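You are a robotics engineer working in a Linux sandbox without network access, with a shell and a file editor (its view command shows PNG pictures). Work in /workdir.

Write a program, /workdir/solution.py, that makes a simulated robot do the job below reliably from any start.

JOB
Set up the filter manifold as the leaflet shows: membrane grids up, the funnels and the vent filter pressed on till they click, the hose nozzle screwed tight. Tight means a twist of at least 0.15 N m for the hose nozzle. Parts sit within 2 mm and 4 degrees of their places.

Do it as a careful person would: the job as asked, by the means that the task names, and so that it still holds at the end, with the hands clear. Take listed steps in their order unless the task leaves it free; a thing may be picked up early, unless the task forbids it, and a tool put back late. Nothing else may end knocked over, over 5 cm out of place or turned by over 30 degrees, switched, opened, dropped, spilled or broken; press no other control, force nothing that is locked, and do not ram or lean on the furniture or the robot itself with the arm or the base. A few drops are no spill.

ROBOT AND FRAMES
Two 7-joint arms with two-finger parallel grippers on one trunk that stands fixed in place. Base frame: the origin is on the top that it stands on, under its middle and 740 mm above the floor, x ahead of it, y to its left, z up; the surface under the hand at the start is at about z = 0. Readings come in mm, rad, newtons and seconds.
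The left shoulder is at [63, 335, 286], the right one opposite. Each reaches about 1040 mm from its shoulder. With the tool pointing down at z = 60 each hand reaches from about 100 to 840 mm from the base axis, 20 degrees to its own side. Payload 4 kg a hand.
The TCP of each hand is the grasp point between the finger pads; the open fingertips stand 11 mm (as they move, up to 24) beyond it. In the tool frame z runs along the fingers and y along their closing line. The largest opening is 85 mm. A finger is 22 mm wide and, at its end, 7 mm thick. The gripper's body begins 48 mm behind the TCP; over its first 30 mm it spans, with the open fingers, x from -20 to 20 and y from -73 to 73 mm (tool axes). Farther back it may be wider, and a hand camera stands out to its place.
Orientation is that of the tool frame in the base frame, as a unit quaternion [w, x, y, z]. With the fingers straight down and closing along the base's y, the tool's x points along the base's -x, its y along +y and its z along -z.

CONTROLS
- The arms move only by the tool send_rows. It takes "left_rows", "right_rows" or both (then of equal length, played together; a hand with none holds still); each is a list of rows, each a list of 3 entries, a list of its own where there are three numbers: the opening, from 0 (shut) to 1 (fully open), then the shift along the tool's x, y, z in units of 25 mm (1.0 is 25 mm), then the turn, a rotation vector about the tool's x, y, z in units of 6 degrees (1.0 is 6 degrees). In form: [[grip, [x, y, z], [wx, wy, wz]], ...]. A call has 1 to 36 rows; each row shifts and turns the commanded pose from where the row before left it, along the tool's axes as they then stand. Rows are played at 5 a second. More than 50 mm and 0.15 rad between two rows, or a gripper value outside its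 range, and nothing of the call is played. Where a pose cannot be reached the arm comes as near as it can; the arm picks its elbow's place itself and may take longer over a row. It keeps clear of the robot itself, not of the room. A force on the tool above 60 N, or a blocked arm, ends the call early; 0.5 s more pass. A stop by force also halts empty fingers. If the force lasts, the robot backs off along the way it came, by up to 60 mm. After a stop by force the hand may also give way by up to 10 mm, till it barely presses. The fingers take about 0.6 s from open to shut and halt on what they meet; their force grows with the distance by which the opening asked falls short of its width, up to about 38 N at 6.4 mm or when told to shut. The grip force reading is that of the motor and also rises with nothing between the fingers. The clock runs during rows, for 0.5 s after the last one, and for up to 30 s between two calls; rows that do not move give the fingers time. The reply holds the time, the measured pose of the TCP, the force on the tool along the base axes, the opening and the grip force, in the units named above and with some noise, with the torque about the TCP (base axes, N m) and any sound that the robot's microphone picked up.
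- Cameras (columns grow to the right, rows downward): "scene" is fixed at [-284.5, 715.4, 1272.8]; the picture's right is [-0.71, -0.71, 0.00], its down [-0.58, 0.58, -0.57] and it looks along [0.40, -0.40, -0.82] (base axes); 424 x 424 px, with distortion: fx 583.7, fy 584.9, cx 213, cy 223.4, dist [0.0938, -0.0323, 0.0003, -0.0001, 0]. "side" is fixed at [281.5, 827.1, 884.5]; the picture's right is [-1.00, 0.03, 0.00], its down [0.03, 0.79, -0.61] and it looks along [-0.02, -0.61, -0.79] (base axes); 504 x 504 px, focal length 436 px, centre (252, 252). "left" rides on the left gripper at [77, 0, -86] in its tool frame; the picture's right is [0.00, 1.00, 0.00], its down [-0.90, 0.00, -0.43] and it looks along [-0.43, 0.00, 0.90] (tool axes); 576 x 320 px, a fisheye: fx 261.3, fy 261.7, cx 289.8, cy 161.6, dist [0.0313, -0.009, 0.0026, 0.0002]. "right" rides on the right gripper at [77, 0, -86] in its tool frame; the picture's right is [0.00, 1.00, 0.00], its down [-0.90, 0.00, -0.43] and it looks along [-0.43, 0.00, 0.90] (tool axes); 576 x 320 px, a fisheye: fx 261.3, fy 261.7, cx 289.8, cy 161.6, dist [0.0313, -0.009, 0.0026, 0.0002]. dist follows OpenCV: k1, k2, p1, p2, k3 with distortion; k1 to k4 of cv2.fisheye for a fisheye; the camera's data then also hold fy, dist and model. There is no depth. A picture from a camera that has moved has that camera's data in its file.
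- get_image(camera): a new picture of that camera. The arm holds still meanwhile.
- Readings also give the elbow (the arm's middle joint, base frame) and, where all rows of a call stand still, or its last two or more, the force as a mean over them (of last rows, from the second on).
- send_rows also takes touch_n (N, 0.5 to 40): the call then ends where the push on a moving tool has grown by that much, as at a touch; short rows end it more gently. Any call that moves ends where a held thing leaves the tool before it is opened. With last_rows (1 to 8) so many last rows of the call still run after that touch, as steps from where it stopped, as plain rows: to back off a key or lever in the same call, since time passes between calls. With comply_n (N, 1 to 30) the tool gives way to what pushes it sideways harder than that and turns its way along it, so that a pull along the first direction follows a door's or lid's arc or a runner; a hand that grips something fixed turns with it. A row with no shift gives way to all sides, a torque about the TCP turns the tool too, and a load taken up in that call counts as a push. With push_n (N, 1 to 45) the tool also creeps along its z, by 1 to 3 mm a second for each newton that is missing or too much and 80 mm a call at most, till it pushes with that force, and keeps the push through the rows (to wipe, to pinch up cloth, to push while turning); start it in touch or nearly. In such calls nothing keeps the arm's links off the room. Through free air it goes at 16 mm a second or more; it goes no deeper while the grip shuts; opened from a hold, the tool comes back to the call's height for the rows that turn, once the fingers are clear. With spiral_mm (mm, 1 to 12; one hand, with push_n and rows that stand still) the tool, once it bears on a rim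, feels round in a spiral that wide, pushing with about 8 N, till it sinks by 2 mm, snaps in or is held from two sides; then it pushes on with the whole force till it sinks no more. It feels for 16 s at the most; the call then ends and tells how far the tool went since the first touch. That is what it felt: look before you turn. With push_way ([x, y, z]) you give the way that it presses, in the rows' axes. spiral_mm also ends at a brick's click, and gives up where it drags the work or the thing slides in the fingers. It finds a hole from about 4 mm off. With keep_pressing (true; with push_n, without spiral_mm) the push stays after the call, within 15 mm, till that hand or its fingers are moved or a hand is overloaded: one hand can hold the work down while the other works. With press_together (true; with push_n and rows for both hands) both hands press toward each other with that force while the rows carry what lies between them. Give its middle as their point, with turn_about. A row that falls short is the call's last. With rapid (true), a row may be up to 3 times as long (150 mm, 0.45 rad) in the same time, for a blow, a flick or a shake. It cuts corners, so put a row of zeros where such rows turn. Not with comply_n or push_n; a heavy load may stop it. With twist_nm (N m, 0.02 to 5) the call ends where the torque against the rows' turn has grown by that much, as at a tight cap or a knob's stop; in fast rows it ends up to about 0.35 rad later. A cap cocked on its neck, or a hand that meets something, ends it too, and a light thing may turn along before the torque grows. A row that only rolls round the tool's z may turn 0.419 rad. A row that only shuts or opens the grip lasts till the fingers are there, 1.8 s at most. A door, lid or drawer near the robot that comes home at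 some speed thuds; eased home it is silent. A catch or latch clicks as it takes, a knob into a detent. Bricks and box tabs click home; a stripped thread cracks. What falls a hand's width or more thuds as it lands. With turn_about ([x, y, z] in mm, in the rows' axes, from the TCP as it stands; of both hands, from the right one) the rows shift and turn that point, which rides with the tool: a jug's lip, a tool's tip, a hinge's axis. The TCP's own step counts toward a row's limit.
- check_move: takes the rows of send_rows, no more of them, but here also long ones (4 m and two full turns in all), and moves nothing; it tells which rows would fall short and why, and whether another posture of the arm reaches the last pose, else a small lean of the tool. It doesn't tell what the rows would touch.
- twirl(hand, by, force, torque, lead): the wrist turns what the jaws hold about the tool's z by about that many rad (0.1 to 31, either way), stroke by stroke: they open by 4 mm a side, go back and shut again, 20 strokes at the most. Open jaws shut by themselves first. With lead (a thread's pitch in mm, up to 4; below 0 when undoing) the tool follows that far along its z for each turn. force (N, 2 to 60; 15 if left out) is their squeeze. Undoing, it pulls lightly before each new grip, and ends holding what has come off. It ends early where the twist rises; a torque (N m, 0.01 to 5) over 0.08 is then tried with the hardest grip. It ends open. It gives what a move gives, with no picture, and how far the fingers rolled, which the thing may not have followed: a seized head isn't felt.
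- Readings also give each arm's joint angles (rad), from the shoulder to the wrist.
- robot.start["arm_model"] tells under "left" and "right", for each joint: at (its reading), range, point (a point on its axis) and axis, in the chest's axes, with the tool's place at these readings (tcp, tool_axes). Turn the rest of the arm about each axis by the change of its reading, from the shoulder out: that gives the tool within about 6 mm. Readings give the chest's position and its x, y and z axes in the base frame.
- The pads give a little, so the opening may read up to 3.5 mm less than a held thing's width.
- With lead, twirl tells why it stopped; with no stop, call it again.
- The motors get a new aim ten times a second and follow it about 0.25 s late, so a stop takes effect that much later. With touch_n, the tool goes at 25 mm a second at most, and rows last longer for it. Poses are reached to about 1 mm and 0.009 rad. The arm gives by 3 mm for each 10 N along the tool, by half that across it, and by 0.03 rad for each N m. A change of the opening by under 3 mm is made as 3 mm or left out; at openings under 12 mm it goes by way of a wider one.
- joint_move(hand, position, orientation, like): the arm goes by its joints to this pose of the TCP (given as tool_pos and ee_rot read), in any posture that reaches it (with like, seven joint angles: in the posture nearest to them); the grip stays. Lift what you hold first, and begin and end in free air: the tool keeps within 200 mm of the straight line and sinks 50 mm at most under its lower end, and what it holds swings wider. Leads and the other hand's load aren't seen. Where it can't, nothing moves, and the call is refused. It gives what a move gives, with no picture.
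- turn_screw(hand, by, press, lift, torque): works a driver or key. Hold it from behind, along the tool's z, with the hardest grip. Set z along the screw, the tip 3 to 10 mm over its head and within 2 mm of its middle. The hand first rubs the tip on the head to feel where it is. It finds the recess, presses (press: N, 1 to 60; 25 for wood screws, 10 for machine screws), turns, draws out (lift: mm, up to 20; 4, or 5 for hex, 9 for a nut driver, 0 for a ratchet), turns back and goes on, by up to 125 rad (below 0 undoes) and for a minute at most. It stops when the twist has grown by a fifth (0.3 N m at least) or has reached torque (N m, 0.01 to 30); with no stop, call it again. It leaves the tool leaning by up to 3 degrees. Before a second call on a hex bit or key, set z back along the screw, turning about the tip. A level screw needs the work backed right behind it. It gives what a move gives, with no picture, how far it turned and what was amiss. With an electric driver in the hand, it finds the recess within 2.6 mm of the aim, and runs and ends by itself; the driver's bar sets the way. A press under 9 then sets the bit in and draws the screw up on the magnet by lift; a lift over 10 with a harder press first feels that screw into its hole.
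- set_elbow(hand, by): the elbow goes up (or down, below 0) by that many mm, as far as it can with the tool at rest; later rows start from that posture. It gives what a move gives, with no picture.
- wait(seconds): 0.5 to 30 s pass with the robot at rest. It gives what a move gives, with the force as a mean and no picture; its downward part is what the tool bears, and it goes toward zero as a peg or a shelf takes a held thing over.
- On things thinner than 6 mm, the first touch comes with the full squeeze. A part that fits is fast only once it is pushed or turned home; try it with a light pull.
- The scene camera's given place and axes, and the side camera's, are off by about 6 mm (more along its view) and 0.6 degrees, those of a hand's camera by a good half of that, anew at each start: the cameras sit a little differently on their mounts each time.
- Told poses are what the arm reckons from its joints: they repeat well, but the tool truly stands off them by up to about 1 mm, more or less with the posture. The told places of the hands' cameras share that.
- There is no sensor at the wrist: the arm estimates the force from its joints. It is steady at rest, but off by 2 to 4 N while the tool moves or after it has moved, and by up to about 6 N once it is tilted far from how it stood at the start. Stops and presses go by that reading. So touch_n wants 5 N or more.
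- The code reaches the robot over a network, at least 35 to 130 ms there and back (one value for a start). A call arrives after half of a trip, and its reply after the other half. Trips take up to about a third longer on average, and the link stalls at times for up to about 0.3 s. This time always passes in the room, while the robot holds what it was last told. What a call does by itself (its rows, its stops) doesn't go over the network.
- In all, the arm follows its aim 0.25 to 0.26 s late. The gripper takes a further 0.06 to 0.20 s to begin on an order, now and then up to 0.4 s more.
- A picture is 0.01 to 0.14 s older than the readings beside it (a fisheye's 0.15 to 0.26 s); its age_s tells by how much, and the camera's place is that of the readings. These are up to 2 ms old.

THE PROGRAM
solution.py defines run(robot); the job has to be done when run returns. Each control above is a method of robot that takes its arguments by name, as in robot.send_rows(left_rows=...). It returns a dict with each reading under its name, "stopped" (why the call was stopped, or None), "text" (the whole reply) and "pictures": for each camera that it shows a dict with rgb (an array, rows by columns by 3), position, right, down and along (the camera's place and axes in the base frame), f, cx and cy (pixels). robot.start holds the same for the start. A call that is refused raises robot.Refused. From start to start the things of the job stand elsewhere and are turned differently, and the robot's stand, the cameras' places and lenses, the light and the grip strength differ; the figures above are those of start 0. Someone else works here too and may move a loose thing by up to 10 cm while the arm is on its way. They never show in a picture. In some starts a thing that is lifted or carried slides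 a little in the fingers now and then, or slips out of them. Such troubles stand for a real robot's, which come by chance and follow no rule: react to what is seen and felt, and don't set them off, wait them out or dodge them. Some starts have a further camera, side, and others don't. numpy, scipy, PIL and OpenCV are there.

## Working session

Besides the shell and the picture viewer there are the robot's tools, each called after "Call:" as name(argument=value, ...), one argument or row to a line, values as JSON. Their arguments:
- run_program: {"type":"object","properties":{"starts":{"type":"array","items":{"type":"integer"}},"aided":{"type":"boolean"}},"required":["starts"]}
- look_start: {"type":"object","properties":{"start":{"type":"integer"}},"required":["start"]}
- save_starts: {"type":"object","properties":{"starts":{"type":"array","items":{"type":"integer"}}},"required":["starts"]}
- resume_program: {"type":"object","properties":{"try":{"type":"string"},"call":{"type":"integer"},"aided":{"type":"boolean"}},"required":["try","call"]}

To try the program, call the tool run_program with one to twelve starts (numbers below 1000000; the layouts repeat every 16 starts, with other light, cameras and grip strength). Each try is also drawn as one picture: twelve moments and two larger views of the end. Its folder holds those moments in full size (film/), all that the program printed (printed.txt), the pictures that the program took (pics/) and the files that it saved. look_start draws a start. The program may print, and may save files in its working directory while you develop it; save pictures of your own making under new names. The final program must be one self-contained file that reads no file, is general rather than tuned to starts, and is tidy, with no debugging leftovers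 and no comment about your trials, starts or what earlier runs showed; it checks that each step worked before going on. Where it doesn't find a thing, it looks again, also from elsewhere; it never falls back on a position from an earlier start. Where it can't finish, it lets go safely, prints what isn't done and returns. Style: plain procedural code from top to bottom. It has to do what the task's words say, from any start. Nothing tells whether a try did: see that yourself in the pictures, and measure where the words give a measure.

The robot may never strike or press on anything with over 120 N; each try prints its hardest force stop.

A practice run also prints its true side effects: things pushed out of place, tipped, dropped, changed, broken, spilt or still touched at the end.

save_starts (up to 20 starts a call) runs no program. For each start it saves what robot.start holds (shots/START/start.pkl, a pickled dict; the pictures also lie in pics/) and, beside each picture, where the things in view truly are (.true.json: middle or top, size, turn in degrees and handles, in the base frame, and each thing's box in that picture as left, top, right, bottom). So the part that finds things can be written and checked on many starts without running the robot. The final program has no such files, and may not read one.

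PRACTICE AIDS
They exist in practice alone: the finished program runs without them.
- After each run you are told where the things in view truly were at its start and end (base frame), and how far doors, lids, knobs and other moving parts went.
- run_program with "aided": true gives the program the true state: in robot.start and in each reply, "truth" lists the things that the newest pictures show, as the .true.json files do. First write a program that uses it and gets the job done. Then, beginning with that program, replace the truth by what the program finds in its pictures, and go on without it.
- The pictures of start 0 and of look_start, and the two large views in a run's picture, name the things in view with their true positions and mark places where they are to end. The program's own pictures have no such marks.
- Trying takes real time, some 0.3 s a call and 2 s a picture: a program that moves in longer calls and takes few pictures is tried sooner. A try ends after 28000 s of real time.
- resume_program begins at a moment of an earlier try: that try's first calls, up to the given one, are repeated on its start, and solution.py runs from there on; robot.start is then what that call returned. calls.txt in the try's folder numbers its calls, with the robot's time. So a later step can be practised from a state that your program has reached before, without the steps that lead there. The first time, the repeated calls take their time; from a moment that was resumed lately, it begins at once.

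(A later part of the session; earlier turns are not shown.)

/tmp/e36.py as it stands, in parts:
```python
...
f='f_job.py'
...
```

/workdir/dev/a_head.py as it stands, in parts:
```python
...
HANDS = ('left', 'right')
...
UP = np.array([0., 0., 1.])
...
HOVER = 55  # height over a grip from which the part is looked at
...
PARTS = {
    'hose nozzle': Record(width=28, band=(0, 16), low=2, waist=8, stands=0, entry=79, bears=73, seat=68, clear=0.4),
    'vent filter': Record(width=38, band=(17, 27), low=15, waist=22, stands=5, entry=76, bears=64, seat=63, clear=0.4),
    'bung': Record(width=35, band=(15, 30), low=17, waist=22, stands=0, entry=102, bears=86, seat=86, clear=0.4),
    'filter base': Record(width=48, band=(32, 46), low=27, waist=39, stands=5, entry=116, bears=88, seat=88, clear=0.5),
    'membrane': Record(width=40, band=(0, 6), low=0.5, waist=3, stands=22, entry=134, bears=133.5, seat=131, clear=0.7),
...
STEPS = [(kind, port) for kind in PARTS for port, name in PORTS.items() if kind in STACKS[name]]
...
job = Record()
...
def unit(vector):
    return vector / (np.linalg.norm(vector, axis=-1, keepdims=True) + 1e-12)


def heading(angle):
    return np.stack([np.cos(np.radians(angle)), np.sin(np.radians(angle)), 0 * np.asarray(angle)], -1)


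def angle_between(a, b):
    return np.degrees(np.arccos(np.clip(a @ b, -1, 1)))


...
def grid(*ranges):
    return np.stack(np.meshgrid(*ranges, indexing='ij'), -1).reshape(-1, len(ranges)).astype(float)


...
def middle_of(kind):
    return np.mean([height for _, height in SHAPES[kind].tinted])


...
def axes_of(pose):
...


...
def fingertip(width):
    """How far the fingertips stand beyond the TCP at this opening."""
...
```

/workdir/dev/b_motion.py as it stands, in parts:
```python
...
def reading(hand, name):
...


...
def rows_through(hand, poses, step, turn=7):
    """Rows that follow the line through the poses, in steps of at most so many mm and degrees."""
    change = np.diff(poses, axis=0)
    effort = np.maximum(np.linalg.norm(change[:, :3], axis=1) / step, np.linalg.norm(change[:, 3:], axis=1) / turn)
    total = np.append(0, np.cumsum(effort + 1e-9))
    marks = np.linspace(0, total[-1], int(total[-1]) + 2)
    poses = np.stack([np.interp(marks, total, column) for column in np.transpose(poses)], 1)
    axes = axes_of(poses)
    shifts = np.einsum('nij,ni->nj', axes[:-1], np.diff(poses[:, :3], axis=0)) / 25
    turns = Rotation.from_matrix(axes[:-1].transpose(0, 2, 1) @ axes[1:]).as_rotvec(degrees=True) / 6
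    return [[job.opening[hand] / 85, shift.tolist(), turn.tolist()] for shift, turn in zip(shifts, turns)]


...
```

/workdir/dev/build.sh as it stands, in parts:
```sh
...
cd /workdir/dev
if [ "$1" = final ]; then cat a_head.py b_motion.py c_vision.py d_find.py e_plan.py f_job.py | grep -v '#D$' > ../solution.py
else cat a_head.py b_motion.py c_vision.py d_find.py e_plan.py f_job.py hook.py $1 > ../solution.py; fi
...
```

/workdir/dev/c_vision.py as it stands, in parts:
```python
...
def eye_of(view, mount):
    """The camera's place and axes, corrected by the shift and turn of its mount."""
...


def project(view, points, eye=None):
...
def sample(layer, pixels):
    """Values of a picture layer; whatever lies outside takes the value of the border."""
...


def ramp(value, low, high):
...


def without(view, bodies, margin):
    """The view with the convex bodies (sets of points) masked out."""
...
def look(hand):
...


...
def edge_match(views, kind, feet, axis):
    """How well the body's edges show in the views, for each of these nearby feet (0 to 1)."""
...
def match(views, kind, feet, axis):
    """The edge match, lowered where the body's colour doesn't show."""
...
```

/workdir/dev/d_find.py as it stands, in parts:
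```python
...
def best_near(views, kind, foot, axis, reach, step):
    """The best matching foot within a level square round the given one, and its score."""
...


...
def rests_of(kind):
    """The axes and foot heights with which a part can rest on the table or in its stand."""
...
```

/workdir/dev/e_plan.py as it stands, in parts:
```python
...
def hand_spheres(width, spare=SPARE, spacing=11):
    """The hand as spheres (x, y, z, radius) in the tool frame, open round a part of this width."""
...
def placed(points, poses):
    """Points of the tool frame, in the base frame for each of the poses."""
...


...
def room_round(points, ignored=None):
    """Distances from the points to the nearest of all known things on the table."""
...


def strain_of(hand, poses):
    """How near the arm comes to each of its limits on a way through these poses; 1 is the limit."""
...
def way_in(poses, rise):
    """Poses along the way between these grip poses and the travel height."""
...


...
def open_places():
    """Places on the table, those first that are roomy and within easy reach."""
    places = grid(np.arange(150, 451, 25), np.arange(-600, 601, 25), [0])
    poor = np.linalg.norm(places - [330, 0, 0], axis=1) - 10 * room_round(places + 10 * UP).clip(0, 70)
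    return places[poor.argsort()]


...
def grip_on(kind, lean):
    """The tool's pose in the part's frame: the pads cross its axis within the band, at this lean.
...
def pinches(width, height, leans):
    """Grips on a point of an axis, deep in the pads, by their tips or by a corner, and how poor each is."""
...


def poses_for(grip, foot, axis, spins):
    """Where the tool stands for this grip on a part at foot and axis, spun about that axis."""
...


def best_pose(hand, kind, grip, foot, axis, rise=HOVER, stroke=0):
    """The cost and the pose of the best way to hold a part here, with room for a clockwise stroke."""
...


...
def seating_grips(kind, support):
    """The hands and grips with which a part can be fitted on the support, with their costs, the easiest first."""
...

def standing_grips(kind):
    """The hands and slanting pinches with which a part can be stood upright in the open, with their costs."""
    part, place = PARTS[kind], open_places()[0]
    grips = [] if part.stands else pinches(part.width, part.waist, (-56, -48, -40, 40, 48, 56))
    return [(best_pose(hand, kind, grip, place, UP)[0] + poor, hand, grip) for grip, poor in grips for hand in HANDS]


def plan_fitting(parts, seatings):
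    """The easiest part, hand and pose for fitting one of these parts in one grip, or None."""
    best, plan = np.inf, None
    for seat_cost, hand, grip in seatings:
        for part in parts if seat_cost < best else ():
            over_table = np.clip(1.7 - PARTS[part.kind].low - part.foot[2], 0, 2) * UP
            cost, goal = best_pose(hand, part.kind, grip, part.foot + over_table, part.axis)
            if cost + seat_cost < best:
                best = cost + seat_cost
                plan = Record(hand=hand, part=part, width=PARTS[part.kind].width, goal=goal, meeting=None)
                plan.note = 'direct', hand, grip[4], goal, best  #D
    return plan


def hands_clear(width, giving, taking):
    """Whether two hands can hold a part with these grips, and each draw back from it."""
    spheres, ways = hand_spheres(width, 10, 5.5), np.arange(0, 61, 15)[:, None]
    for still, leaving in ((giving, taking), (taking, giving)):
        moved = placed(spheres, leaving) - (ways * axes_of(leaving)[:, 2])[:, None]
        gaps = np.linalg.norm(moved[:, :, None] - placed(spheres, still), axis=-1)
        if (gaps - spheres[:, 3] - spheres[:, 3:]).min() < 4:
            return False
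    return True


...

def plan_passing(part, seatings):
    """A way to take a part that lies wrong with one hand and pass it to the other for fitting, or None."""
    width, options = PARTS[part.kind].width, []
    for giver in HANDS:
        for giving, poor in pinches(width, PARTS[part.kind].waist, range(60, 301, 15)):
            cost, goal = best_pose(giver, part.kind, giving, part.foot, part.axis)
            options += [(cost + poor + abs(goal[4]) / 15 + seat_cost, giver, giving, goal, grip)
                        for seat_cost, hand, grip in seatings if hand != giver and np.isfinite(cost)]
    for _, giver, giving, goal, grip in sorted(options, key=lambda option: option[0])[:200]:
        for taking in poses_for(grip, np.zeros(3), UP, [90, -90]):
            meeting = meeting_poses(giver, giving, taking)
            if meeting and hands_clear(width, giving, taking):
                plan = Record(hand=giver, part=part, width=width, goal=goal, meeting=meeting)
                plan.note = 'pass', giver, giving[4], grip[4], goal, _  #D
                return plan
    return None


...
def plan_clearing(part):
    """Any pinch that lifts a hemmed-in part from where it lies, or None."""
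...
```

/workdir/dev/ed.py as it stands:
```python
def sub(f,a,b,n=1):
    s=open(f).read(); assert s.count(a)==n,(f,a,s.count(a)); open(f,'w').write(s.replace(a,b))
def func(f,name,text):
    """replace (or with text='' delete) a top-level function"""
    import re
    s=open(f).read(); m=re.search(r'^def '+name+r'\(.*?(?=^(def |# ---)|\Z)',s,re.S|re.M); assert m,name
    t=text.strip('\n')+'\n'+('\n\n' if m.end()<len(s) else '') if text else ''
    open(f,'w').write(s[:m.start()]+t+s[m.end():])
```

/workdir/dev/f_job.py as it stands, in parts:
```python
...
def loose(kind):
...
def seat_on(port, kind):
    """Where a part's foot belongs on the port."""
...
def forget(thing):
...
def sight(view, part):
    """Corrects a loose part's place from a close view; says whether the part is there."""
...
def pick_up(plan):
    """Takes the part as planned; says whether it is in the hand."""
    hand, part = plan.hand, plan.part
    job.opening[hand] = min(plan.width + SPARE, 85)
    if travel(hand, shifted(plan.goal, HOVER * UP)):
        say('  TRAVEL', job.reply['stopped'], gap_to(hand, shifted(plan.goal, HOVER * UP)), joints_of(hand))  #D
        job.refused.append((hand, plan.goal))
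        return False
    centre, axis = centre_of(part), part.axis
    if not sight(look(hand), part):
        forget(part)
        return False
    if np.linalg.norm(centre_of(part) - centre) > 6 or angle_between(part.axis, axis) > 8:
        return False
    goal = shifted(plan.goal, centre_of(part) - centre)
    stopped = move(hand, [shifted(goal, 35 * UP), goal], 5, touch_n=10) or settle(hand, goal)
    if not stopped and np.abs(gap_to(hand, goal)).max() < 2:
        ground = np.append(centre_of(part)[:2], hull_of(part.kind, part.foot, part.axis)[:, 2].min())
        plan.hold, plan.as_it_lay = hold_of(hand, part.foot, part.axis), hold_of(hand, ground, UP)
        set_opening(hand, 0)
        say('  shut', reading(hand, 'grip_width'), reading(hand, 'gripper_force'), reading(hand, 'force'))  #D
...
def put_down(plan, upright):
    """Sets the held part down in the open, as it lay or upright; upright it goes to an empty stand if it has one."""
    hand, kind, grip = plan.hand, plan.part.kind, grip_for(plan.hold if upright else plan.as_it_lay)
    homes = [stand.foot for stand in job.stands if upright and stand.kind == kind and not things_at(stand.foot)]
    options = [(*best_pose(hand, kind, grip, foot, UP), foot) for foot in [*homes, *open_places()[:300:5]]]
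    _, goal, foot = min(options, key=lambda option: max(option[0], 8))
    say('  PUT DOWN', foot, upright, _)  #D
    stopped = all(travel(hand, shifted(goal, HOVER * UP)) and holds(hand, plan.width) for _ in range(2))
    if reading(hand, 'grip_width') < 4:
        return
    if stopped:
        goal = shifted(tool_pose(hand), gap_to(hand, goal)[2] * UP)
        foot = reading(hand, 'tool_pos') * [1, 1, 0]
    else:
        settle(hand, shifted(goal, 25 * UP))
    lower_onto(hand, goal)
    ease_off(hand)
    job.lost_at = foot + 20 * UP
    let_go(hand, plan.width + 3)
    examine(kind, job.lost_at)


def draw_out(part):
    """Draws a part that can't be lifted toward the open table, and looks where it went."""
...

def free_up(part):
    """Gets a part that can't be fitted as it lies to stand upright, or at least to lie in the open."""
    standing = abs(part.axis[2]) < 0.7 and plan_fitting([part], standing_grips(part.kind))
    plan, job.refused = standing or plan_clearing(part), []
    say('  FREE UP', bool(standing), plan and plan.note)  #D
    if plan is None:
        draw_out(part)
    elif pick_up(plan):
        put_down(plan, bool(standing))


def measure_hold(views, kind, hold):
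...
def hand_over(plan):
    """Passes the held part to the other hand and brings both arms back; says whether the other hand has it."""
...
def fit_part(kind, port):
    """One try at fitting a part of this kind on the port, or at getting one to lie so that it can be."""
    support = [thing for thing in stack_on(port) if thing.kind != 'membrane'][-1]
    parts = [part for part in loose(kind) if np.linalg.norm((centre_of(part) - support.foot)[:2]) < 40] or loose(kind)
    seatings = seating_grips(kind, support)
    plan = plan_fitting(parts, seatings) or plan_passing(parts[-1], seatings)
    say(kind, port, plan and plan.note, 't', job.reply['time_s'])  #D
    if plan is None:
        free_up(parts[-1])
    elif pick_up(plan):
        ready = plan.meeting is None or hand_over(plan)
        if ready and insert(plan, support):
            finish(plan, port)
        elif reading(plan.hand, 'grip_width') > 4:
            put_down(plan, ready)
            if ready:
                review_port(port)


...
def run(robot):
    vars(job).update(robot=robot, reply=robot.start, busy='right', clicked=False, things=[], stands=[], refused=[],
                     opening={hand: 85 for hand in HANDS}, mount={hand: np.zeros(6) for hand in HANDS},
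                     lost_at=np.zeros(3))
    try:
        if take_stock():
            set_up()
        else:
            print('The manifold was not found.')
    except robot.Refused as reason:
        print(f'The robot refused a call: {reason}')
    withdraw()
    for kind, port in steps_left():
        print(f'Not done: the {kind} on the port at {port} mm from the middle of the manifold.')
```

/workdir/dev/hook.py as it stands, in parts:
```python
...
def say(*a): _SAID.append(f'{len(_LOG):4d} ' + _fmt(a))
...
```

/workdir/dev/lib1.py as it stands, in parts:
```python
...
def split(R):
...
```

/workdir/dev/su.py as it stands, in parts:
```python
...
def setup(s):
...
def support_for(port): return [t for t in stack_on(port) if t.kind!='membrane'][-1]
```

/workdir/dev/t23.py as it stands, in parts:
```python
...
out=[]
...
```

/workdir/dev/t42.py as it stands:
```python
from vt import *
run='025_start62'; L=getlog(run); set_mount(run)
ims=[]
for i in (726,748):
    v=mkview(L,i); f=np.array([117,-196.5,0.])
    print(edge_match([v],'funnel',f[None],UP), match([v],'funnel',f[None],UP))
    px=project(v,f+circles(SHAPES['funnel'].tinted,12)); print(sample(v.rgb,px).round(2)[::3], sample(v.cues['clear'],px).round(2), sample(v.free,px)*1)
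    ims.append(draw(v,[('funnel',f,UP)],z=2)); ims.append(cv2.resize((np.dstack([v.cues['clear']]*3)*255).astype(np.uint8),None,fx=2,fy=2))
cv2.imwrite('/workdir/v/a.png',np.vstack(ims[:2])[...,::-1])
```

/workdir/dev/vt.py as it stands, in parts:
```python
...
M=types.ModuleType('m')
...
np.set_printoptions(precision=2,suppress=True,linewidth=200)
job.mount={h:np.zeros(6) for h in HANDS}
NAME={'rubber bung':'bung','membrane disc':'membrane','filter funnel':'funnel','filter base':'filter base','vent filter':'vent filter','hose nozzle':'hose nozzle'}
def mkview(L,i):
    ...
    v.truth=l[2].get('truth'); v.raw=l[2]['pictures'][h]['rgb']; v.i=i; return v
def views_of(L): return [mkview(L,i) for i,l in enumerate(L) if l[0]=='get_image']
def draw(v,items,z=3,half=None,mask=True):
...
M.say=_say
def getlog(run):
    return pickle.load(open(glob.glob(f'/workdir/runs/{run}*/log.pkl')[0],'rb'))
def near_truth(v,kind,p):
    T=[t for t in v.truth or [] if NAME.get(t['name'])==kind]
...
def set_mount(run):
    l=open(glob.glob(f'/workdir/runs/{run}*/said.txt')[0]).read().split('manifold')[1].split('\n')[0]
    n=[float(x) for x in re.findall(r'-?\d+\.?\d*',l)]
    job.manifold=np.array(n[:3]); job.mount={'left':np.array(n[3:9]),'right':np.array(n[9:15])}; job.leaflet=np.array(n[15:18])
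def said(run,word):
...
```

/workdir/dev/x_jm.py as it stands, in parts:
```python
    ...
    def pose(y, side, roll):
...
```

```bash
cd /workdir/dev && cat > /tmp/e1.py <<'E'
from ed import *
func('c_vision.py','view_of','''def camera_of(picture, hand, pose, width):
    """A view that holds no more than the camera of this picture, with the fingers masked out."""
    rows, columns = np.indices(picture['rgb'].shape[:2])
    free = np.hypot(columns - picture['cx'], rows - picture['cy']) < 275
    free[:3] = free[-3:] = False
    axes = Rotation.from_matrix(np.array([picture[name] for name in ('right', 'down', 'along')]).T)
    view = Record(hand=hand, pose=pose, width=width, free=free, place=np.array(picture['position'], float),
                  axes=axes.as_matrix(), lens=np.append(np.array(picture['dist'])[::-1], 1),
                  focal=np.array([picture['f'], picture['fy']]), centre=np.array([picture['cx'], picture['cy']]))
    view.eye = eye_of(view, job.mount[hand])
    half, tip = width / 2, fingertip(width)
    pad = np.vstack([grid([-11.5, 11.5], [half, half + 8], [tip]),
                     grid([-11.5, 11.5], [half, half + 17], [tip - 20, tip - 38])])
    links = np.vstack([grid([-19, 17], [half + 5, half + 34], [tip - 40]), grid([-19, 17], [8, half + 34], [-50])])
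    bodies = [body * [1, side, 1] for body in (pad, links) for side in (1, -1)]
    bodies.append(grid([-20, 20], [-40, 0, 40], [-48, -70]))
    return without(view, [pose[:3] + body @ axes_of(pose).T for body in bodies], 2)


def table_colour(view, rgb):
    """The colour of the table, as the bluer half of it shows in this camera's pictures so far."""
    pixels = project(view, grid(np.arange(0, 381, 10), np.arange(-650, 651, 10), [0]))
    colours, known = sample(rgb, pixels)[sample(view.free, pixels)], job.table_colours[view.hand]
    if len(colours) > 300:
        blueness = colours[:, 2] - colours[:, 0]
        known.append(np.median(colours[blueness >= np.percentile(blueness, 40)], axis=0))
    return np.median(known or [[120, 140, 150]], axis=0).astype(np.float32)


def view_of(picture, hand, pose, width):
    """A picture with its camera, its colours relative to the table's, its edge directions and its colour cues."""
    view, rgb = camera_of(picture, hand, pose, width), picture['rgb'].astype(np.float32)
    view.rgb = cv2.GaussianBlur(rgb / table_colour(view, rgb), (0, 0), 0.5)
    dx, dy = (cv2.Sobel(view.rgb, -1, *order, scale=1 / 8) for order in ((1, 0), (0, 1)))
    xx, yy, xy = (cv2.GaussianBlur(product.sum(2), (0, 0), 0.7) for product in (dx * dx, dy * dy, dx * dy))
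    view.directions = np.stack([xx - yy, 2 * xy], -1) / (xx + yy + 0.05 ** 2)[..., None]
    red, green, blue = np.moveaxis(view.rgb + 0.05, -1, 0)
    pale = ramp(red / blue, 1.9, 1.6)
    lined = cv2.GaussianBlur(np.linalg.norm(cv2.GaussianBlur(view.directions, (0, 0), 1), axis=2), (0, 0), 4)
    view.cues = {'red': ramp(red / green, 1.7, 2.0),
                 'yellow': ramp(green / blue, 1.5, 2.0) * ramp(red / green, 1.9, 1.7),
                 'white': pale * ramp(red / blue, 1.1, 1.2) * ramp(green, 0.7, 1.1),
                 'grey': pale * ramp(red / blue, 1.02, 1.12),
                 'clear': ramp(lined, 0.12, 0.24) * ramp(red / blue, 1.3, 1.2) * ramp(green, 0.45, 0.6)}
    return view
''')
sub('f_job.py',"                     lost_at=np.zeros(3))","                     table_colours={hand: [] for hand in HANDS}, lost_at=np.zeros(3))")
sub('b_motion.py',"""    effort = np.maximum(np.linalg.norm(change[:, :3], axis=1) / step, np.linalg.norm(change[:, 3:], axis=1) / turn)
""","""    turning = np.hypot(change[:, 4], np.abs(change[:, 3]) + np.abs(change[:, 5]))
    effort = np.maximum(np.linalg.norm(change[:, :3], axis=1) / step, turning / turn)
""")
sub('f_job.py',"""    if not sight(look(hand), part):
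        forget(part)
""","""    if not sight(look(hand), part):
        job.refused.append((hand, plan.goal))
        forget(part)
""")
sub('vt.py',"job.mount={h:np.zeros(6) for h in HANDS}\n","job.mount={h:np.zeros(6) for h in HANDS}; job.table_colours={h:[] for h in HANDS}\n")
sub('vt.py',"def getlog(run):\n","def getlog(run):\n    job.table_colours={h:[] for h in HANDS}\n")
E
python3 t23.py 014 016 017 024 025 > /tmp/old23.txt; PYTHONPATH=. python3 /tmp/e1.py && python3 t23.py 014 016 017 024 025 > /tmp/new23.txt; paste -d'\n' /tmp/old23.txt /tmp/new23.txt | cut -c1-150
```

```text
2.842170943040401e-14 [ 0.  0.  0. -0.  0.  0.]
2.842170943040401e-14 [ 0.  0.  0. -0.  0.  0.]
014_start33 hos n1 s0.59 e1 | ven n1 s0.68 e1 | bun n3 s0.72 e1 | fil n3 s0.67 e1 | mem n3 s0.96 e2 | fun n3 s0.58 e2
014_start33 hos n1 s0.59 e1 | ven n1 s0.68 e1 | bun n3 s0.72 e1 | fil n3 s0.67 e1 | mem n3 s0.96 e2 | fun n3 s0.58 e2
014_start34 hos n1 s0.55 e1 | ven n1 s0.65 e0 | bun n3 s0.78 e2 | fil n3 s0.68 e2 | mem n3 s0.95 e1 | fun n3 s0.42 e2
014_start34 hos n1 s0.55 e1 | ven n1 s0.65 e0 | bun n3 s0.78 e2 | fil n3 s0.68 e2 | mem n3 s0.95 e1 | fun n3 s0.42 e2
014_start35 hos n1 s0.60 e1 | ven n1 s0.68 e1 | bun n3 s0.80 e2 | fil n3 s0.71 e2 | mem n3 s0.95 e1 | fun n3 s0.49 e1
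014_start35 hos n1 s0.60 e1 | ven n1 s0.68 e1 | bun n3 s0.80 e2 | fil n3 s0.71 e2 | mem n3 s0.95 e1 | fun n3 s0.49 e1
014_start36 hos n1 s0.60 e0 | ven n1 s0.71 e0 | bun n3 s0.80 e1 | fil n3 s0.70 e2 | mem n3 s0.97 e1 | fun n3 s0.54 e3
014_start36 hos n1 s0.60 e0 | ven n1 s0.71 e0 | bun n3 s0.80 e1 | fil n3 s0.70 e2 | mem n3 s0.97 e1 | fun n3 s0.54 e3
014_start37 hos n1 s0.53 e2 | ven n1 s0.56 e4 | bun n3 s0.69 e2 | fil n3 s0.67 e2 | mem n3 s0.96 e3 | fun n3 s0.50 e2
014_start37 hos n1 s0.53 e2 | ven n1 s0.56 e4 | bun n3 s0.69 e2 | fil n3 s0.67 e2 | mem n3 s0.96 e3 | fun n3 s0.50 e2
014_start38 hos n1 s0.54 e1 | ven n1 s0.62 e2 | bun n3 s0.78 e0 | fil n3 s0.65 e2 | mem n3 s0.96 e1 | fun n3 s0.53 e1
014_start38 hos n1 s0.54 e1 | ven n1 s0.62 e2 | bun n3 s0.78 e0 | fil n3 s0.65 e2 | mem n3 s0.96 e1 | fun n3 s0.53 e1
014_start39 hos n1 s0.57 e2 | ven n1 s0.62 e1 | bun n3 s0.78 e2 | fil n3 s0.71 e2 | mem n3 s0.96 e2 | fun n3 s0.52 e1
014_start39 hos n1 s0.57 e2 | ven n1 s0.62 e1 | bun n3 s0.78 e2 | fil n3 s0.71 e2 | mem n3 s0.96 e2 | fun n3 s0.52 e1
014_start40 hos n1 s0.54 e1 | ven n1 s0.70 e1 | bun n3 s0.83 e1 | fil n3 s0.73 e1 | mem n3 s0.96 e1 | fun n3 s0.63 e1
014_start40 hos n1 s0.54 e1 | ven n1 s0.70 e1 | bun n3 s0.83 e1 | fil n3 s0.73 e1 | mem n3 s0.96 e1 | fun n3 s0.63 e1
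016_start42 hos n1 s0.56 e0 | ven n1 s0.64 e1 | bun n3 s0.83 e1 | fil n3 s0.67 e1 | mem n3 s0.96 e1 | fun n3 s0.59 e1
016_start42 hos n1 s0.56 e0 | ven n1 s0.63 e1 | bun n3 s0.82 e1 | fil n3 s0.66 e1 | mem n3 s0.96 e1 | fun n3 s0.58 e1
016_start43 hos n1 s0.49 e1 | ven n1 s0.58 e1 | bun n3 s0.78 e2 | fil n3 s0.68 e1 | mem n3 s0.97 e1 | fun n3 s0.49 e1
016_start43 hos n1 s0.49 e1 | ven n1 s0.58 e1 | bun n3 s0.78 e2 | fil n3 s0.68 e1 | mem n3 s0.97 e1 | fun n3 s0.49 e1
016_start44 hos n1 s0.61 e0 | ven n1 s0.72 e2 | bun n3 s0.74 e1 | fil n3 s0.66 e2 | mem n3 s0.83 e3 | fun n3 s0.51 e1
016_start44 hos n1 s0.61 e0 | ven n1 s0.71 e2 | bun n3 s0.74 e1 | fil n3 s0.65 e2 | mem n3 s0.83 e3 | fun n3 s0.51 e1
016_start45 hos n1 s0.61 e0 | ven n1 s0.58 e1 | bun n3 s0.75 e1 | fil n3 s0.64 e2 | mem n3 s0.97 e1 | fun n3 s0.55 e2
016_start45 hos n1 s0.61 e0 | ven n1 s0.58 e1 | bun n3 s0.75 e1 | fil n3 s0.64 e2 | mem n3 s0.97 e1 | fun n3 s0.55 e2
017_start48 hos n1 s0.50 e0 | ven n1 s0.57 e3 | bun n3 s0.78 e3 | fil n3 s0.62 e2 | mem n3 s0.97 e2 | fun n3 s0.49 e2
017_start48 hos n1 s0.50 e0 | ven n1 s0.57 e3 | bun n3 s0.78 e2 | fil n3 s0.62 e2 | mem n3 s0.97 e2 | fun n3 s0.49 e2
017_start49 hos n1 s0.50 e1 | ven n1 s0.70 e1 | bun n3 s0.73 e2 | fil n3 s0.70 e1 | mem n3 s0.96 e2 | fun n3 s0.50 e2
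017_start49 hos n1 s0.50 e1 | ven n1 s0.70 e1 | bun n3 s0.73 e2 | fil n3 s0.71 e1 | mem n3 s0.96 e2 | fun n3 s0.51 e2
017_start50 hos n1 s0.56 e1 | ven n1 s0.66 e2 | bun n3 s0.78 e1 | fil n3 s0.55 e2 | mem n3 s0.97 e1 | fun n3 s0.45 e1
017_start50 hos n1 s0.56 e1 | ven n1 s0.66 e2 | bun n3 s0.78 e1 | fil n3 s0.55 e2 | mem n3 s0.97 e1 | fun n3 s0.45 e1
017_start51 hos n1 s0.59 e2 | ven n1 s0.61 e1 | bun n3 s0.75 e2 | fil n3 s0.71 e1 | mem n3 s0.96 e3 | fun n3 s0.49 e2
017_start51 hos n1 s0.59 e2 | ven n1 s0.61 e1 | bun n3 s0.75 e2 | fil n3 s0.71 e1 | mem n3 s0.96 e3 | fun n3 s0.49 e2
024_start53 hos n1 s0.54 e1 | ven n1 s0.49 e2 | bun n3 s0.66 e2 | fil n3 s0.71 e2 | mem n3 s0.96 e1 | fun n3 s0.58 e2
024_start53 hos n1 s0.54 e1 | ven n1 s0.49 e2 | bun n3 s0.66 e2 | fil n3 s0.71 e2 | mem n3 s0.96 e1 | fun n3 s0.57 e2
024_start57 hos n1 s0.59 e0 | ven n1 s0.69 e2 | bun n3 s0.71 e2 | fil n3 s0.70 e3 | mem n3 s0.95 e2 | fun n3 s0.49 e2
024_start57 hos n1 s0.59 e0 | ven n1 s0.70 e2 | bun n3 s0.71 e2 | fil n3 s0.71 e3 | mem n3 s0.95 e2 | fun n3 s0.50 e2
024_start58 hos n1 s0.55 e2 | ven n1 s0.66 e1 | bun n3 s0.83 e1 | fil n3 s0.65 e1 | mem n3 s0.96 e2 | fun n3 s0.56 e3
024_start58 hos n1 s0.55 e2 | ven n1 s0.66 e1 | bun n3 s0.83 e1 | fil n3 s0.65 e1 | mem n3 s0.96 e2 | fun n3 s0.56 e3
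024_start59 hos n1 s0.54 e1 | ven n1 s0.63 e1 | bun n3 s0.79 e2 | fil n3 s0.70 e1 | mem n3 s0.97 e2 | fun n3 s0.53 e2
024_start59 hos n1 s0.54 e1 | ven n1 s0.63 e1 | bun n3 s0.79 e2 | fil n3 s0.70 e1 | mem n3 s0.97 e2 | fun n3 s0.54 e2
025_start60 hos n1 s0.60 e0 | ven n1 s0.71 e1 | bun n3 s0.71 e1 | fil n3 s0.68 e2 | mem n3 s0.83 e1 | fun n3 s0.54 e3
025_start60 hos n1 s0.60 e0 | ven n1 s0.71 e1 | bun n3 s0.71 e1 | fil n3 s0.69 e2 | mem n3 s0.83 e1 | fun n3 s0.54 e3
025_start61 hos n1 s0.56 e0 | ven n1 s0.60 e1 | bun n3 s0.76 e2 | fil n3 s0.67 e2 | mem n3 s0.96 e1 | fun n3 s0.53 e2
025_start61 hos n1 s0.56 e0 | ven n1 s0.60 e1 | bun n3 s0.77 e2 | fil n3 s0.68 e2 | mem n3 s0.96 e1 | fun n3 s0.53 e2
025_start62 hos n1 s0.50 e1 | ven n1 s0.64 e1 | bun n3 s0.78 e2 | fil n3 s0.67 e1 | mem n3 s0.97 e1 | fun n3 s0.58 e1
025_start62 hos n1 s0.49 e1 | ven n1 s0.65 e1 | bun n3 s0.78 e2 | fil n3 s0.65 e2 | mem n3 s0.97 e1 | fun n3 s0.58 e1
025_start63 hos n1 s0.50 e1 | ven n1 s0.53 e1 | bun n3 s0.79 e2 | fil n3 s0.69 e2 | mem n3 s0.96 e2 | fun n3 s0.54 e1
025_start63 hos n1 s0.50 e1 | ven n1 s0.53 e1 | bun n3 s0.79 e2 | fil n3 s0.69 e2 | mem n3 s0.96 e2 | fun n3 s0.54 e1
```

```bash
cd /workdir/dev && export OMP_NUM_THREADS=1 && python3 t42.py | grep '^\[0' ; cat > t44.py <<'E'
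from vt import *
from collections import defaultdict
S=defaultdict(list)
for run in sys.argv[1:]:
  for d in sorted(glob.glob(f'/workdir/runs/{run}*')):
    r=d.split('/')[-1]; L=getlog(r); set_mount(r)
    for i,l in enumerate(L[:25]):
        if l[0]=='get_image': mkview(L,i)
    for i,l in said(r,' sight '):
        kind=l.split('sight ')[1].split(' [')[0]; n=[float(x) for x in re.findall(r'-?\d+\.?\d*',l[5:])]
        if len(n)<12 or max(map(abs,n[7:10]))>4 or n[11]>3: continue
        v=mkview(L,i); f=np.array(n[:3]); _,f=best_near([v],kind,f,UP,0.5,0.25)
        S[kind].append((match([v],kind,f[None],UP)[0],edge_match([v],kind,f[None],UP)[0],r,i))
for k,a in S.items():
    a.sort(); print(k,len(a),'thr',0.8*PARTS[k].clear,[(round(x[0],2),round(x[1],2),x[2][-2:],x[3]) for x in a[:5]],'median',round(a[len(a)//2][0],2))
E
python3 t44.py 014 016 017 024 025
```

```text
[0.58] [0.58]
[0.52] [0.52]
hose nozzle 28 thr 0.32000000000000006 [(np.float64(0.71), np.float64(0.71), '51', 59), (np.float64(0.72), np.float64(0.72), '33', 56), (np.float64(0.74), np.float64(0.74), '60', 62), (np.float64(0.75), np.float64(0.75), '48', 84), (np.float64(0.75), np.float64(0.75), '36', 55)] median 0.79
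vent filter 25 thr 0.32000000000000006 [(np.float64(-0.01), np.float64(-0.06), '48', 193), (np.float64(-0.0), np.float64(-0.01), '62', 315), (np.float64(0.78), np.float64(0.78), '38', 242), (np.float64(0.79), np.float64(0.79), '51', 143), (np.float64(0.8), np.float64(0.8), '33', 92)] median 0.82
bung 77 thr 0.32000000000000006 [(np.float64(0.78), np.float64(0.78), '53', 319), (np.float64(0.79), np.float64(0.79), '33', 131), (np.float64(0.8), np.float64(0.8), '34', 312), (np.float64(0.81), np.float64(0.81), '61', 288), (np.float64(0.81), np.float64(0.81), '60', 208)] median 0.86
filter base 76 thr 0.4 [(np.float64(0.26), np.float64(0.26), '44', 947), (np.float64(0.31), np.float64(0.31), '44', 853), (np.float64(0.36), np.float64(0.36), '44', 914), (np.float64(0.38), np.float64(0.38), '44', 1072), (np.float64(0.39), np.float64(0.39), '44', 656)] median 0.81
membrane 84 thr 0.5599999999999999 [(np.float64(0.61), np.float64(0.61), '42', 889), (np.float64(0.84), np.float64(0.84), '44', 795), (np.float64(0.85), np.float64(0.85), '45', 569), (np.float64(0.85), np.float64(0.85), '43', 619), (np.float64(0.86), np.float64(0.86), '43', 666)] median 0.95
funnel 56 thr 0.27999999999999997 [(np.float64(0.54), np.float64(0.54), '62', 883), (np.float64(0.56), np.float64(0.56), '62', 726), (np.float64(0.57), np.float64(0.57), '53', 509), (np.float64(0.57), np.float64(0.57), '62', 748), (np.float64(0.58), np.float64(0.58), '53', 536)] median 0.65
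```

```bash
cd /workdir/dev && export OMP_NUM_THREADS=1 OPENBLAS_NUM_THREADS=1 && cat > t45.py <<'E'
from su import *
from collections import Counter
M.say=lambda *a: None
seed=int(sys.argv[1]); rng=np.random.default_rng(seed); T=int(sys.argv[2]); C=Counter(); t0=time.time()
def classify(part,seatings):
    if plan_fitting([part],seatings): return 'fit'
    if plan_passing(part,seatings): return 'pass'
    if abs(part.axis[2])<.7 and plan_fitting([part],standing_grips(part.kind)): return 'stand'
    return 'NONE'
places = grid(np.arange(150, 451, 25), np.arange(-600, 601, 25), [0])
def H_A(): return places[(np.linalg.norm(places - [330, 0, 0], axis=1) - 10 * room_round(places + 10 * UP).clip(0, 70)).argmin()]
def H_B(): return places[(np.linalg.norm(places - [330, 0, 0], axis=1) - 10 * room_round(places + 60 * UP).clip(0, 130)).argmin()]
def H_C(): return places[(np.linalg.norm(places - [330, 0, 0], axis=1) - 10 * np.minimum(room_round(places + 10 * UP).clip(0, 70),room_round(places + 120 * UP).clip(0, 160)-90)).argmin()]
while time.time()-t0<T:
    s=int(rng.integers(16)); setup(s)
    k=int(rng.integers(len(STEPS))); kind,port=STEPS[k]
    for kk,pp in STEPS[:k]:
        p=loose(kk)[0]; p.foot=seat_on(pp,kk); p.port=pp; job.things=[t for t in job.things if t is not p]+[p]
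    p=loose(kind)[0]; forget(p)
    R=rests_of(kind)[1 if PARTS[kind].stands else 0:]; R=[r for r in R if r[0][2]<.99]
    tilts=sorted({round(a[2],2) for a,h in R}); tl=tilts[rng.integers(len(tilts))]; R=[r for r in R if round(r[0][2],2)==tl]
    a,h=R[rng.integers(len(R))]
    seat=seating_grips(kind,support_for(port)); res=[]; P=[H() for H in (H_A,H_B,H_C)]; memo={}
    for n,c in zip('ABC',P):
        if tuple(c) not in memo:
            part=Record(kind=kind,foot=np.append((c-middle_of(kind)*a)[:2],h),axis=a,port=None); job.things.append(part)
            memo[tuple(c)]=classify(part,seat); forget(part)
        res.append(memo[tuple(c)]); C[n,res[-1]]+=1
    if 'NONE' in res: print(s,kind,port,'tilt',round(angle_between(a,UP)),[c[:2] for c in P],res,flush=True)
print(sorted(C.items()))
E
(python3 t45.py 1 300 > /tmp/a.txt &) ; python3 t45.py 2 300; sleep 8; cat /tmp/a.txt
```

```text
14 hose nozzle -165 tilt 90 [array([350.,   0.]), array([375.,  50.]), array([400., 150.])] ['NONE', 'stand', 'stand']
8 hose nozzle -165 tilt 109 [array([325.,   0.]), array([350.,  25.]), array([ 350., -400.])] ['pass', 'NONE', 'pass']
13 hose nozzle -165 tilt 90 [array([375.,  50.]), array([375., 100.]), array([ 450., -350.])] ['NONE', 'NONE', 'pass']
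[(('A', 'NONE'), 2), (('A', 'fit'), 25), (('A', 'pass'), 67), (('B', 'NONE'), 2), (('B', 'fit'), 22), (('B', 'pass'), 69), (('B', 'stand'), 1), (('C', 'fit'), 26), (('C', 'pass'), 67), (('C', 'stand'), 1)]
5 hose nozzle -165 tilt 109 [array([325.,   0.]), array([ 450., -200.]), array([ 450., -250.])] ['NONE', 'pass', 'pass']
5 hose nozzle -165 tilt 90 [array([325.,   0.]), array([ 450., -200.]), array([ 450., -250.])] ['stand', 'NONE', 'NONE']
5 hose nozzle -165 tilt 90 [array([325.,   0.]), array([ 450., -200.]), array([ 450., -250.])] ['NONE', 'NONE', 'NONE']
6 hose nozzle -165 tilt 90 [array([325.,   0.]), array([325., -25.]), array([350.,   0.])] ['NONE', 'NONE', 'NONE']
[(('A', 'NONE'), 3), (('A', 'fit'), 24), (('A', 'pass'), 66), (('A', 'stand'), 1), (('B', 'NONE'), 3), (('B', 'fit'), 24), (('B', 'pass'), 67), (('C', 'NONE'), 3), (('C', 'fit'), 27), (('C', 'pass'), 64)]
```

```bash
cd /workdir/dev && export OMP_NUM_THREADS=1 OPENBLAS_NUM_THREADS=1 && cat > t46.py <<'E'
from su import *
M.say=lambda *a: None
setup(14); kind,port=STEPS[0]; forget(loose(kind)[0]); print(job.leaflet, job.manifold)
a=unit(np.array([.27,-.96,0])); part=Record(kind=kind,foot=np.array([359.3,21.5,14.1]),axis=a,port=None); job.things.append(part)
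print(open_places()[0])
for c,h,g in standing_grips(kind):
    if np.isfinite(c): print(h,g.round(),round(c,1),[np.round(x,1) for x in best_pose(h,kind,g,part.foot,part.axis)])
for ang in range(0,360,20):
    part.axis=heading(ang); part.foot=np.array([350,0,14.])-15*part.axis
    seat=seating_grips(kind,support_for(port))
    print(ang,bool(plan_passing(part,seat)),bool(plan_fitting([part],standing_grips(kind))))
E
python3 t46.py
```

```text
[477.24  63.6  -16.  ] [252.  98.  93.]
[350. 100.   0.]
left [ 13.   0.  30.   0. -48.   0.] 4.1 [np.float64(inf), array([367.4,  -7.5,   1.5, 105.7, -42. , 180. ])]
right [ 13.   0.  30.   0. -48.   0.] 5.3 [np.float64(inf), array([367.4,  -7.5,   1.5, 105.7, -42. , 180. ])]
left [  9.   0.  32.   0. -40.   0.] 4.0 [np.float64(inf), array([367.9,  -8.9,   4.7, 105.7, -50. , 180. ])]
right [  9.   0.  32.   0. -40.   0.] 4.3 [np.float64(inf), array([367.9,  -8.9,   4.7, 105.7, -50. , 180. ])]
right [-9.  0. 32.  0. 40.  0.] 5.3 [np.float64(inf), array([367.9,  -8.9,  23.5, -74.3, -50. ,   0. ])]
right [-13.   0.  30.   0.  48.   0.] 5.9 [np.float64(1.2), array([367.4,  -7.5,  26.7, -74.3, -42. ,   0. ])]
0 False False
20 False False
40 False True
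60 False False
80 False False
100 False False
120 False False
140 False False
160 False False
180 False False
200 False False
220 False False
240 False False
260 False False
280 False True
300 False False
320 False True
340 False False
```

```bash
cd /workdir/dev && export OMP_NUM_THREADS=1 OPENBLAS_NUM_THREADS=1 && cat > /tmp/e1.py <<'E'
from ed import *
sub('e_plan.py',"pinches(part.width, part.waist, (-56, -48, -40, 40, 48, 56))","pinches(part.width, part.waist + 4, (-56, -48, -40, 40, 48, 56))")
E
PYTHONPATH=. python3 /tmp/e1.py; cat > t46.py <<'E'
from su import *
M.say=lambda *a: None
for s in (14,5,6):
  setup(s); kind,port=STEPS[0]; forget(loose(kind)[0]); P=open_places()[0]; seat=seating_grips(kind,support_for(port))
  part=Record(kind=kind,foot=P,axis=UP,port=None); job.things.append(part); G=standing_grips(kind)
  for tilt in (90,109):
    out=''
    for a,h in rests_of(kind):
        if abs(angle_between(a,UP)-tilt)>3: continue
        part.axis=a; part.foot=np.append((P-middle_of(kind)*a)[:2],h)
        out+='P' if plan_passing(part,seat) else 's' if plan_fitting([part],G) else '.'
    print(s,P,tilt,out,flush=True)
E
python3 t46.py
```

```text
14 [350.   0.   0.] 90 ..ss..........sss.
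14 [350.   0.   0.] 109 P.....P.PPPPP....P
5 [325.   0.   0.] 90 .ss....s...s..sss.
5 [325.   0.   0.] 109 ..................
6 [325.   0.   0.] 90 .ss........s..ssss
6 [325.   0.   0.] 109 P.....PP....P.....
```

```bash
cd /workdir/dev && export OMP_NUM_THREADS=1 OPENBLAS_NUM_THREADS=1 && cat > t47.py <<'E'
from su import *
M.say=lambda *a: None
setup(14); kind,port=STEPS[0]; forget(loose(kind)[0]); P=open_places()[0]
part=Record(kind=kind,foot=np.array([350,-15,14.]),axis=heading(90),port=None); job.things.append(part); G=standing_grips(kind)
for c,h,g in G:
    if not np.isfinite(c): continue
    poses=poses_for(g,part.foot,part.axis,90+np.arange(0,360,15)); p=poses[axes_of(poses)[:,2,2].argmin()]
    ways=way_in(p[None],HOVER); sp=hand_spheres(28); pts=placed(sp,ways[0])
    print(h,g.round(),round(c,1),p.round(),strain_of(h,ways).round(1),'table',(pts[...,2]-sp[:,3]).min().round(1),'room',(room_round(pts,part)-sp[:,3]).min().round(1))
E
python3 t47.py
```

```text
left [ 17.   0.  27.   0. -48.   0.] 2.1 [350.  12.  31. -90.  42.   0.] [[0.  0.  0.  0.  0.9 0.  1.3]] table 5.5 room 18.0
right [ 17.   0.  27.   0. -48.   0.] 4.1 [350.  12.  31. -90.  42.   0.] [[0.  1.2 0.  0.  0.  2.5 1.1]] table 5.5 room 18.0
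left [ 13.   0.  34.   0. -48.   0.] 4.1 [350.  19.  27. -90.  42.   0.] [[0.  0.  0.  0.  0.9 0.  1.3]] table 1.1 room 16.5
right [ 13.   0.  34.   0. -48.   0.] 4.9 [350.  19.  27. -90.  42.   0.] [[0.  1.2 0.  0.  0.  2.5 1.1]] table 1.1 room 16.5
left [ 15.   0.  30.   0. -40.   0.] 2.0 [350.  15.  29. -90.  50.   0.] [[0.1 0.  0.  0.  0.9 0.  1.3]] table 4.6 room 15.1
right [ 15.   0.  30.   0. -40.   0.] 2.3 [350.  15.  29. -90.  50.   0.] [[0.  1.4 0.  0.  0.  2.7 1.1]] table 4.6 room 15.1
left [  9.   0.  36.   0. -40.   0.] 4.0 [350.  21.  23. -90.  50.   0.] [[0.2 0.  0.  0.  0.9 0.  1.3]] table -0.7 room 14.4
right [  9.   0.  36.   0. -40.   0.] 4.2 [350.  21.  23. -90.  50.   0.] [[0.  1.5 0.  0.  0.  2.7 1.1]] table -0.7 room 14.4
right [-15.   0.  30.   0.  40.   0.] 3.5 [350.  15.  29.  90. -50.  -0.] [[0.  1.4 0.  0.  0.  2.7 0. ]] table 3.0 room 15.1
right [-9.  0. 36.  0. 40.  0.] 5.3 [350.  21.  23.  90. -50.  -0.] [[0.  1.5 0.  0.  0.  2.7 0. ]] table -2.3 room 14.4
right [-17.   0.  27.   0.  48.   0.] 4.2 [350.  12.  31.  90. -42.  -0.] [[0.  1.2 0.  0.  0.  2.5 0. ]] table 5.5 room 18.0
right [-13.   0.  34.   0.  48.   0.] 5.8 [350.  19.  27.  90. -42.  -0.] [[0.  1.2 0.  0.  0.  2.5 0. ]] table 1.1 room 16.5
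```

```bash
cd /workdir/dev && export OMP_NUM_THREADS=1 OPENBLAS_NUM_THREADS=1 && cat > /tmp/e1.py <<'E'
from ed import *
func('e_plan.py','standing_grips','''def standing_grips(kind):
    """The hands and slanting pinches with which a part can be stood upright in the open, with their costs."""
    part, places = PARTS[kind], open_places()[::5]
    grips = [] if part.stands else pinches(part.width, part.waist + 4, (-56, -48, -40, 40, 48, 56))
    return [(min(best_pose(hand, kind, grip, place, UP)[0] for place in places) + poor, hand, grip)
            for grip, poor in grips for hand in HANDS]
''')
sub('e_plan.py','''    """Places on the table, those first that are roomy and within easy reach."""''','''    """Some places on the table, those first that are roomy and within easy reach."""''')
sub('e_plan.py',"return places[poor.argsort()]","return places[poor.argsort()[:300:5]]")
sub('f_job.py',"*open_places()[:300:5]]","*open_places()]")
E
PYTHONPATH=. python3 /tmp/e1.py; time python3 t46.py
```

```text
14 [350.   0.   0.] 90 .ssss.........sss.
14 [350.   0.   0.] 109 P.....P.PPPPP....P
5 [325.   0.   0.] 90 .ssss.ss...ss.sss.
5 [325.   0.   0.] 109 ..................
6 [325.   0.   0.] 90 .ssss.s....ss.ssss
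6 [325.   0.   0.] 109 P.....PP....P.....
real	6m8.485s
user	4m45.826s
sys	1m19.899s
```

```bash
cd /workdir/dev && export OMP_NUM_THREADS=1 OPENBLAS_NUM_THREADS=1 && grep -h -A2 "sight hose" ../runs/02[45]*/said.txt | grep shut | head -12; cat > t48.py <<'E'
from su import *
kind='hose nozzle'; W=28
def gap(width,giving,taking):
    spheres, ways = hand_spheres(width, 10, 5.5), np.arange(0, 61, 15)[:, None]; g=[]
    for still, leaving in ((giving, taking), (taking, giving)):
        moved = placed(spheres, leaving) - (ways * axes_of(leaving)[:, 2])[:, None]
        gaps = np.linalg.norm(moved[:, :, None] - placed(spheres, still), axis=-1)
        g.append((gaps - spheres[:, 3] - spheres[:, 3:]).min())
    return min(g)
for waist in (8,4):
  for gl in (75,90,105,120,135,150):
    print(waist,gl,[[round(max(gap(W,giving,t) for t in poses_for(grip_on(kind,l),np.zeros(3),UP,[90,-90])),1) for l in (0,16,32)] for giving,poor in pinches(W,waist,[gl])].__repr__().replace('np.float64',''))
E
python3 t48.py
```

```text
  65   shut 27.5 38.6 [2.9 1.1 0.70]
  88   shut 27.9 39.0 [0.60 -1.0 1.7]
  66   shut 27.7 32.8 [0.30 -2.6 0.00]
  69   shut 27.5 29.9 [-0.90 -0.40 -0.10]
  67   shut 27.6 44.8 [-1.0 0.80 0.90]
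 112   shut 26.8 44.9 [-1.1 -1.0 0.90]
  64   shut 27.5 33.8 [0.20 0.20 1.7]
  68   shut 27.5 32.6 [-0.70 0.50 -2.0]
  94   shut 27.5 32.6 [0.60 1.7 0.90]
 121   shut 42.0 32.9 [0.50 2.6 -1.4]
 149   shut 42.0 32.8 [0.70 1.2 -1.3]
 169   shut 42.0 32.7 [1.1 0.90 -0.60]
8 75 [[(-8.6), (-2.8), (-6.5)], [(-3.3), (-2.8), (-6.5)], [(-3.8), (-3.4), (-11.0)], [(0.4), (0.7), (1.2)]]
8 90 [[(3.0), (1.2), (0.8)], [(3.0), (1.2), (0.8)], [(2.1), (-3.0), (-7.0)], [(3.6), (2.5), (1.5)]]
8 105 [[(3.1), (2.1), (1.8)], [(3.1), (2.1), (1.8)], [(3.0), (0.6), (-1.2)], [(3.0), (2.3), (4.4)]]
8 120 [[(3.0), (2.0), (2.0)], [(3.0), (2.0), (2.0)], [(3.0), (0.7), (1.1)], [(3.3), (4.7), (5.5)]]
8 135 [[(3.1), (2.2), (1.9)], [(3.1), (2.2), (2.7)], [(3.2), (1.0), (1.4)], [(4.0), (5.7), (7.4)]]
8 150 [[(3.2), (2.2), (3.1)], [(3.7), (3.4), (3.1)], [(3.5), (2.4), (1.8)], [(3.7), (5.5), (7.1)]]
4 75 [[(-8.4), (-0.0), (-2.6)], [(-3.2), (-0.2), (-2.7)], [(-3.9), (-3.1), (-7.8)], [(0.2), (1.9), (1.2)]]
4 90 [[(3.6), (1.7), (0.8)], [(3.6), (1.7), (0.8)], [(3.2), (-0.5), (-3.2)], [(3.1), (2.2), (4.3)]]
4 105 [[(3.1), (1.9), (2.4)], [(3.1), (1.9), (2.4)], [(3.0), (0.9), (0.9)], [(3.3), (5.2), (5.7)]]
4 120 [[(3.0), (2.0), (2.8)], [(3.0), (2.0), (2.9)], [(3.1), (0.5), (2.0)], [(4.1), (5.7), (7.6)]]
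4 135 [[(3.3), (2.7), (4.4)], [(3.9), (3.6), (4.4)], [(3.1), (0.9), (2.2)], [(6.3), (7.4), (9.1)]]
4 150 [[(3.1), (3.7), (4.9)], [(3.1), (3.7), (5.0)], [(3.3), (2.6), (2.6)], [(5.8), (7.1), (8.8)]]
```

```bash
cd /workdir/dev && export OMP_NUM_THREADS=1 OPENBLAS_NUM_THREADS=1 && cp -r /workdir/dev/[a-f]_*.py old/ && cat > /tmp/e1.py <<'E'
from ed import *
import re
s=open('e_plan.py').read()
a=s.index('def standing_grips'); b=s.index('def plan_fitting'); s=s[:a]+s[b:]; open('e_plan.py','w').write(s)
func('e_plan.py','hands_clear','''def room_between(width, giving, taking):
    """How near two hands come when they hold a part with these grips, and each draws back from it."""
    spheres, ways, rooms = hand_spheres(width, 10, 5.5), np.arange(0, 61, 15)[:, None], []
    for still, leaving in ((giving, taking), (taking, giving)):
        moved = placed(spheres, leaving) - (ways * axes_of(leaving)[:, 2])[:, None]
        gaps = np.linalg.norm(moved[:, :, None] - placed(spheres, still), axis=-1)
        rooms.append((gaps - spheres[:, 3] - spheres[:, 3:]).min())
    return min(rooms)
''')
sub('e_plan.py','''def plan_passing(part, seatings):
    """A way to take a part that lies wrong with one hand and pass it to the other for fitting, or None."""''','''def plan_passing(part, takings, room):
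    """A way to take a part that lies wrong with one hand and pass it into one of these grips of the other, or None."""''')
sub('e_plan.py',"for seat_cost, hand, grip in seatings if hand != giver","for seat_cost, hand, grip in takings if hand != giver")
sub('e_plan.py',"hands_clear(width, giving, taking):","room_between(width, giving, taking) > room:")
func('f_job.py','free_up','''def free_up(part):
    """Gets a part that can't be fitted as it lies to stand upright, or at least to lie in the open."""
    level_grips = [(0, hand, grip_on(part.kind, 0)) for hand in HANDS]
    plan = (plan_passing(part, level_grips, 2.5) if part.axis[2] < 0.9 else None) or plan_clearing(part)
    job.refused = []
    say('  FREE UP', plan and plan.note)  #D
    if plan is None:
        draw_out(part)
    elif pick_up(plan):
        put_down(plan, plan.meeting is not None and hand_over(plan))
''')
sub('f_job.py',"plan_passing(parts[-1], seatings)","plan_passing(parts[-1], seatings, 4)")
sub('f_job.py','''        elif reading(plan.hand, 'grip_width') > 4:
            put_down(plan, ready)''','''        elif reading(plan.hand, 'grip_width') > 4:
            put_down(plan, ready)''')
sub('t46.py',"; G=standing_grips(kind)","; G=[(0,h,grip_on(kind,0)) for h in HANDS]")
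sub('t46.py',"'P' if plan_passing(part,seat) else 's' if plan_fitting([part],G) else '.'","'s' if plan_passing(part,G,2.5) else '.'")
E
PYTHONPATH=. python3 /tmp/e1.py; time python3 t46.py
```

```text
14 [350.   0.   0.] 90 ssssssssssssssssss
14 [350.   0.   0.] 109 ssssssssssssssssss
5 [325.   0.   0.] 90 ssssssssssssssssss
5 [325.   0.   0.] 109 ssssssssssssssssss
6 [325.   0.   0.] 90 ssssssssssssssssss
6 [325.   0.   0.] 109 ssssssssssssssssss
real	0m46.245s
user	0m45.876s
sys	0m0.290s
```

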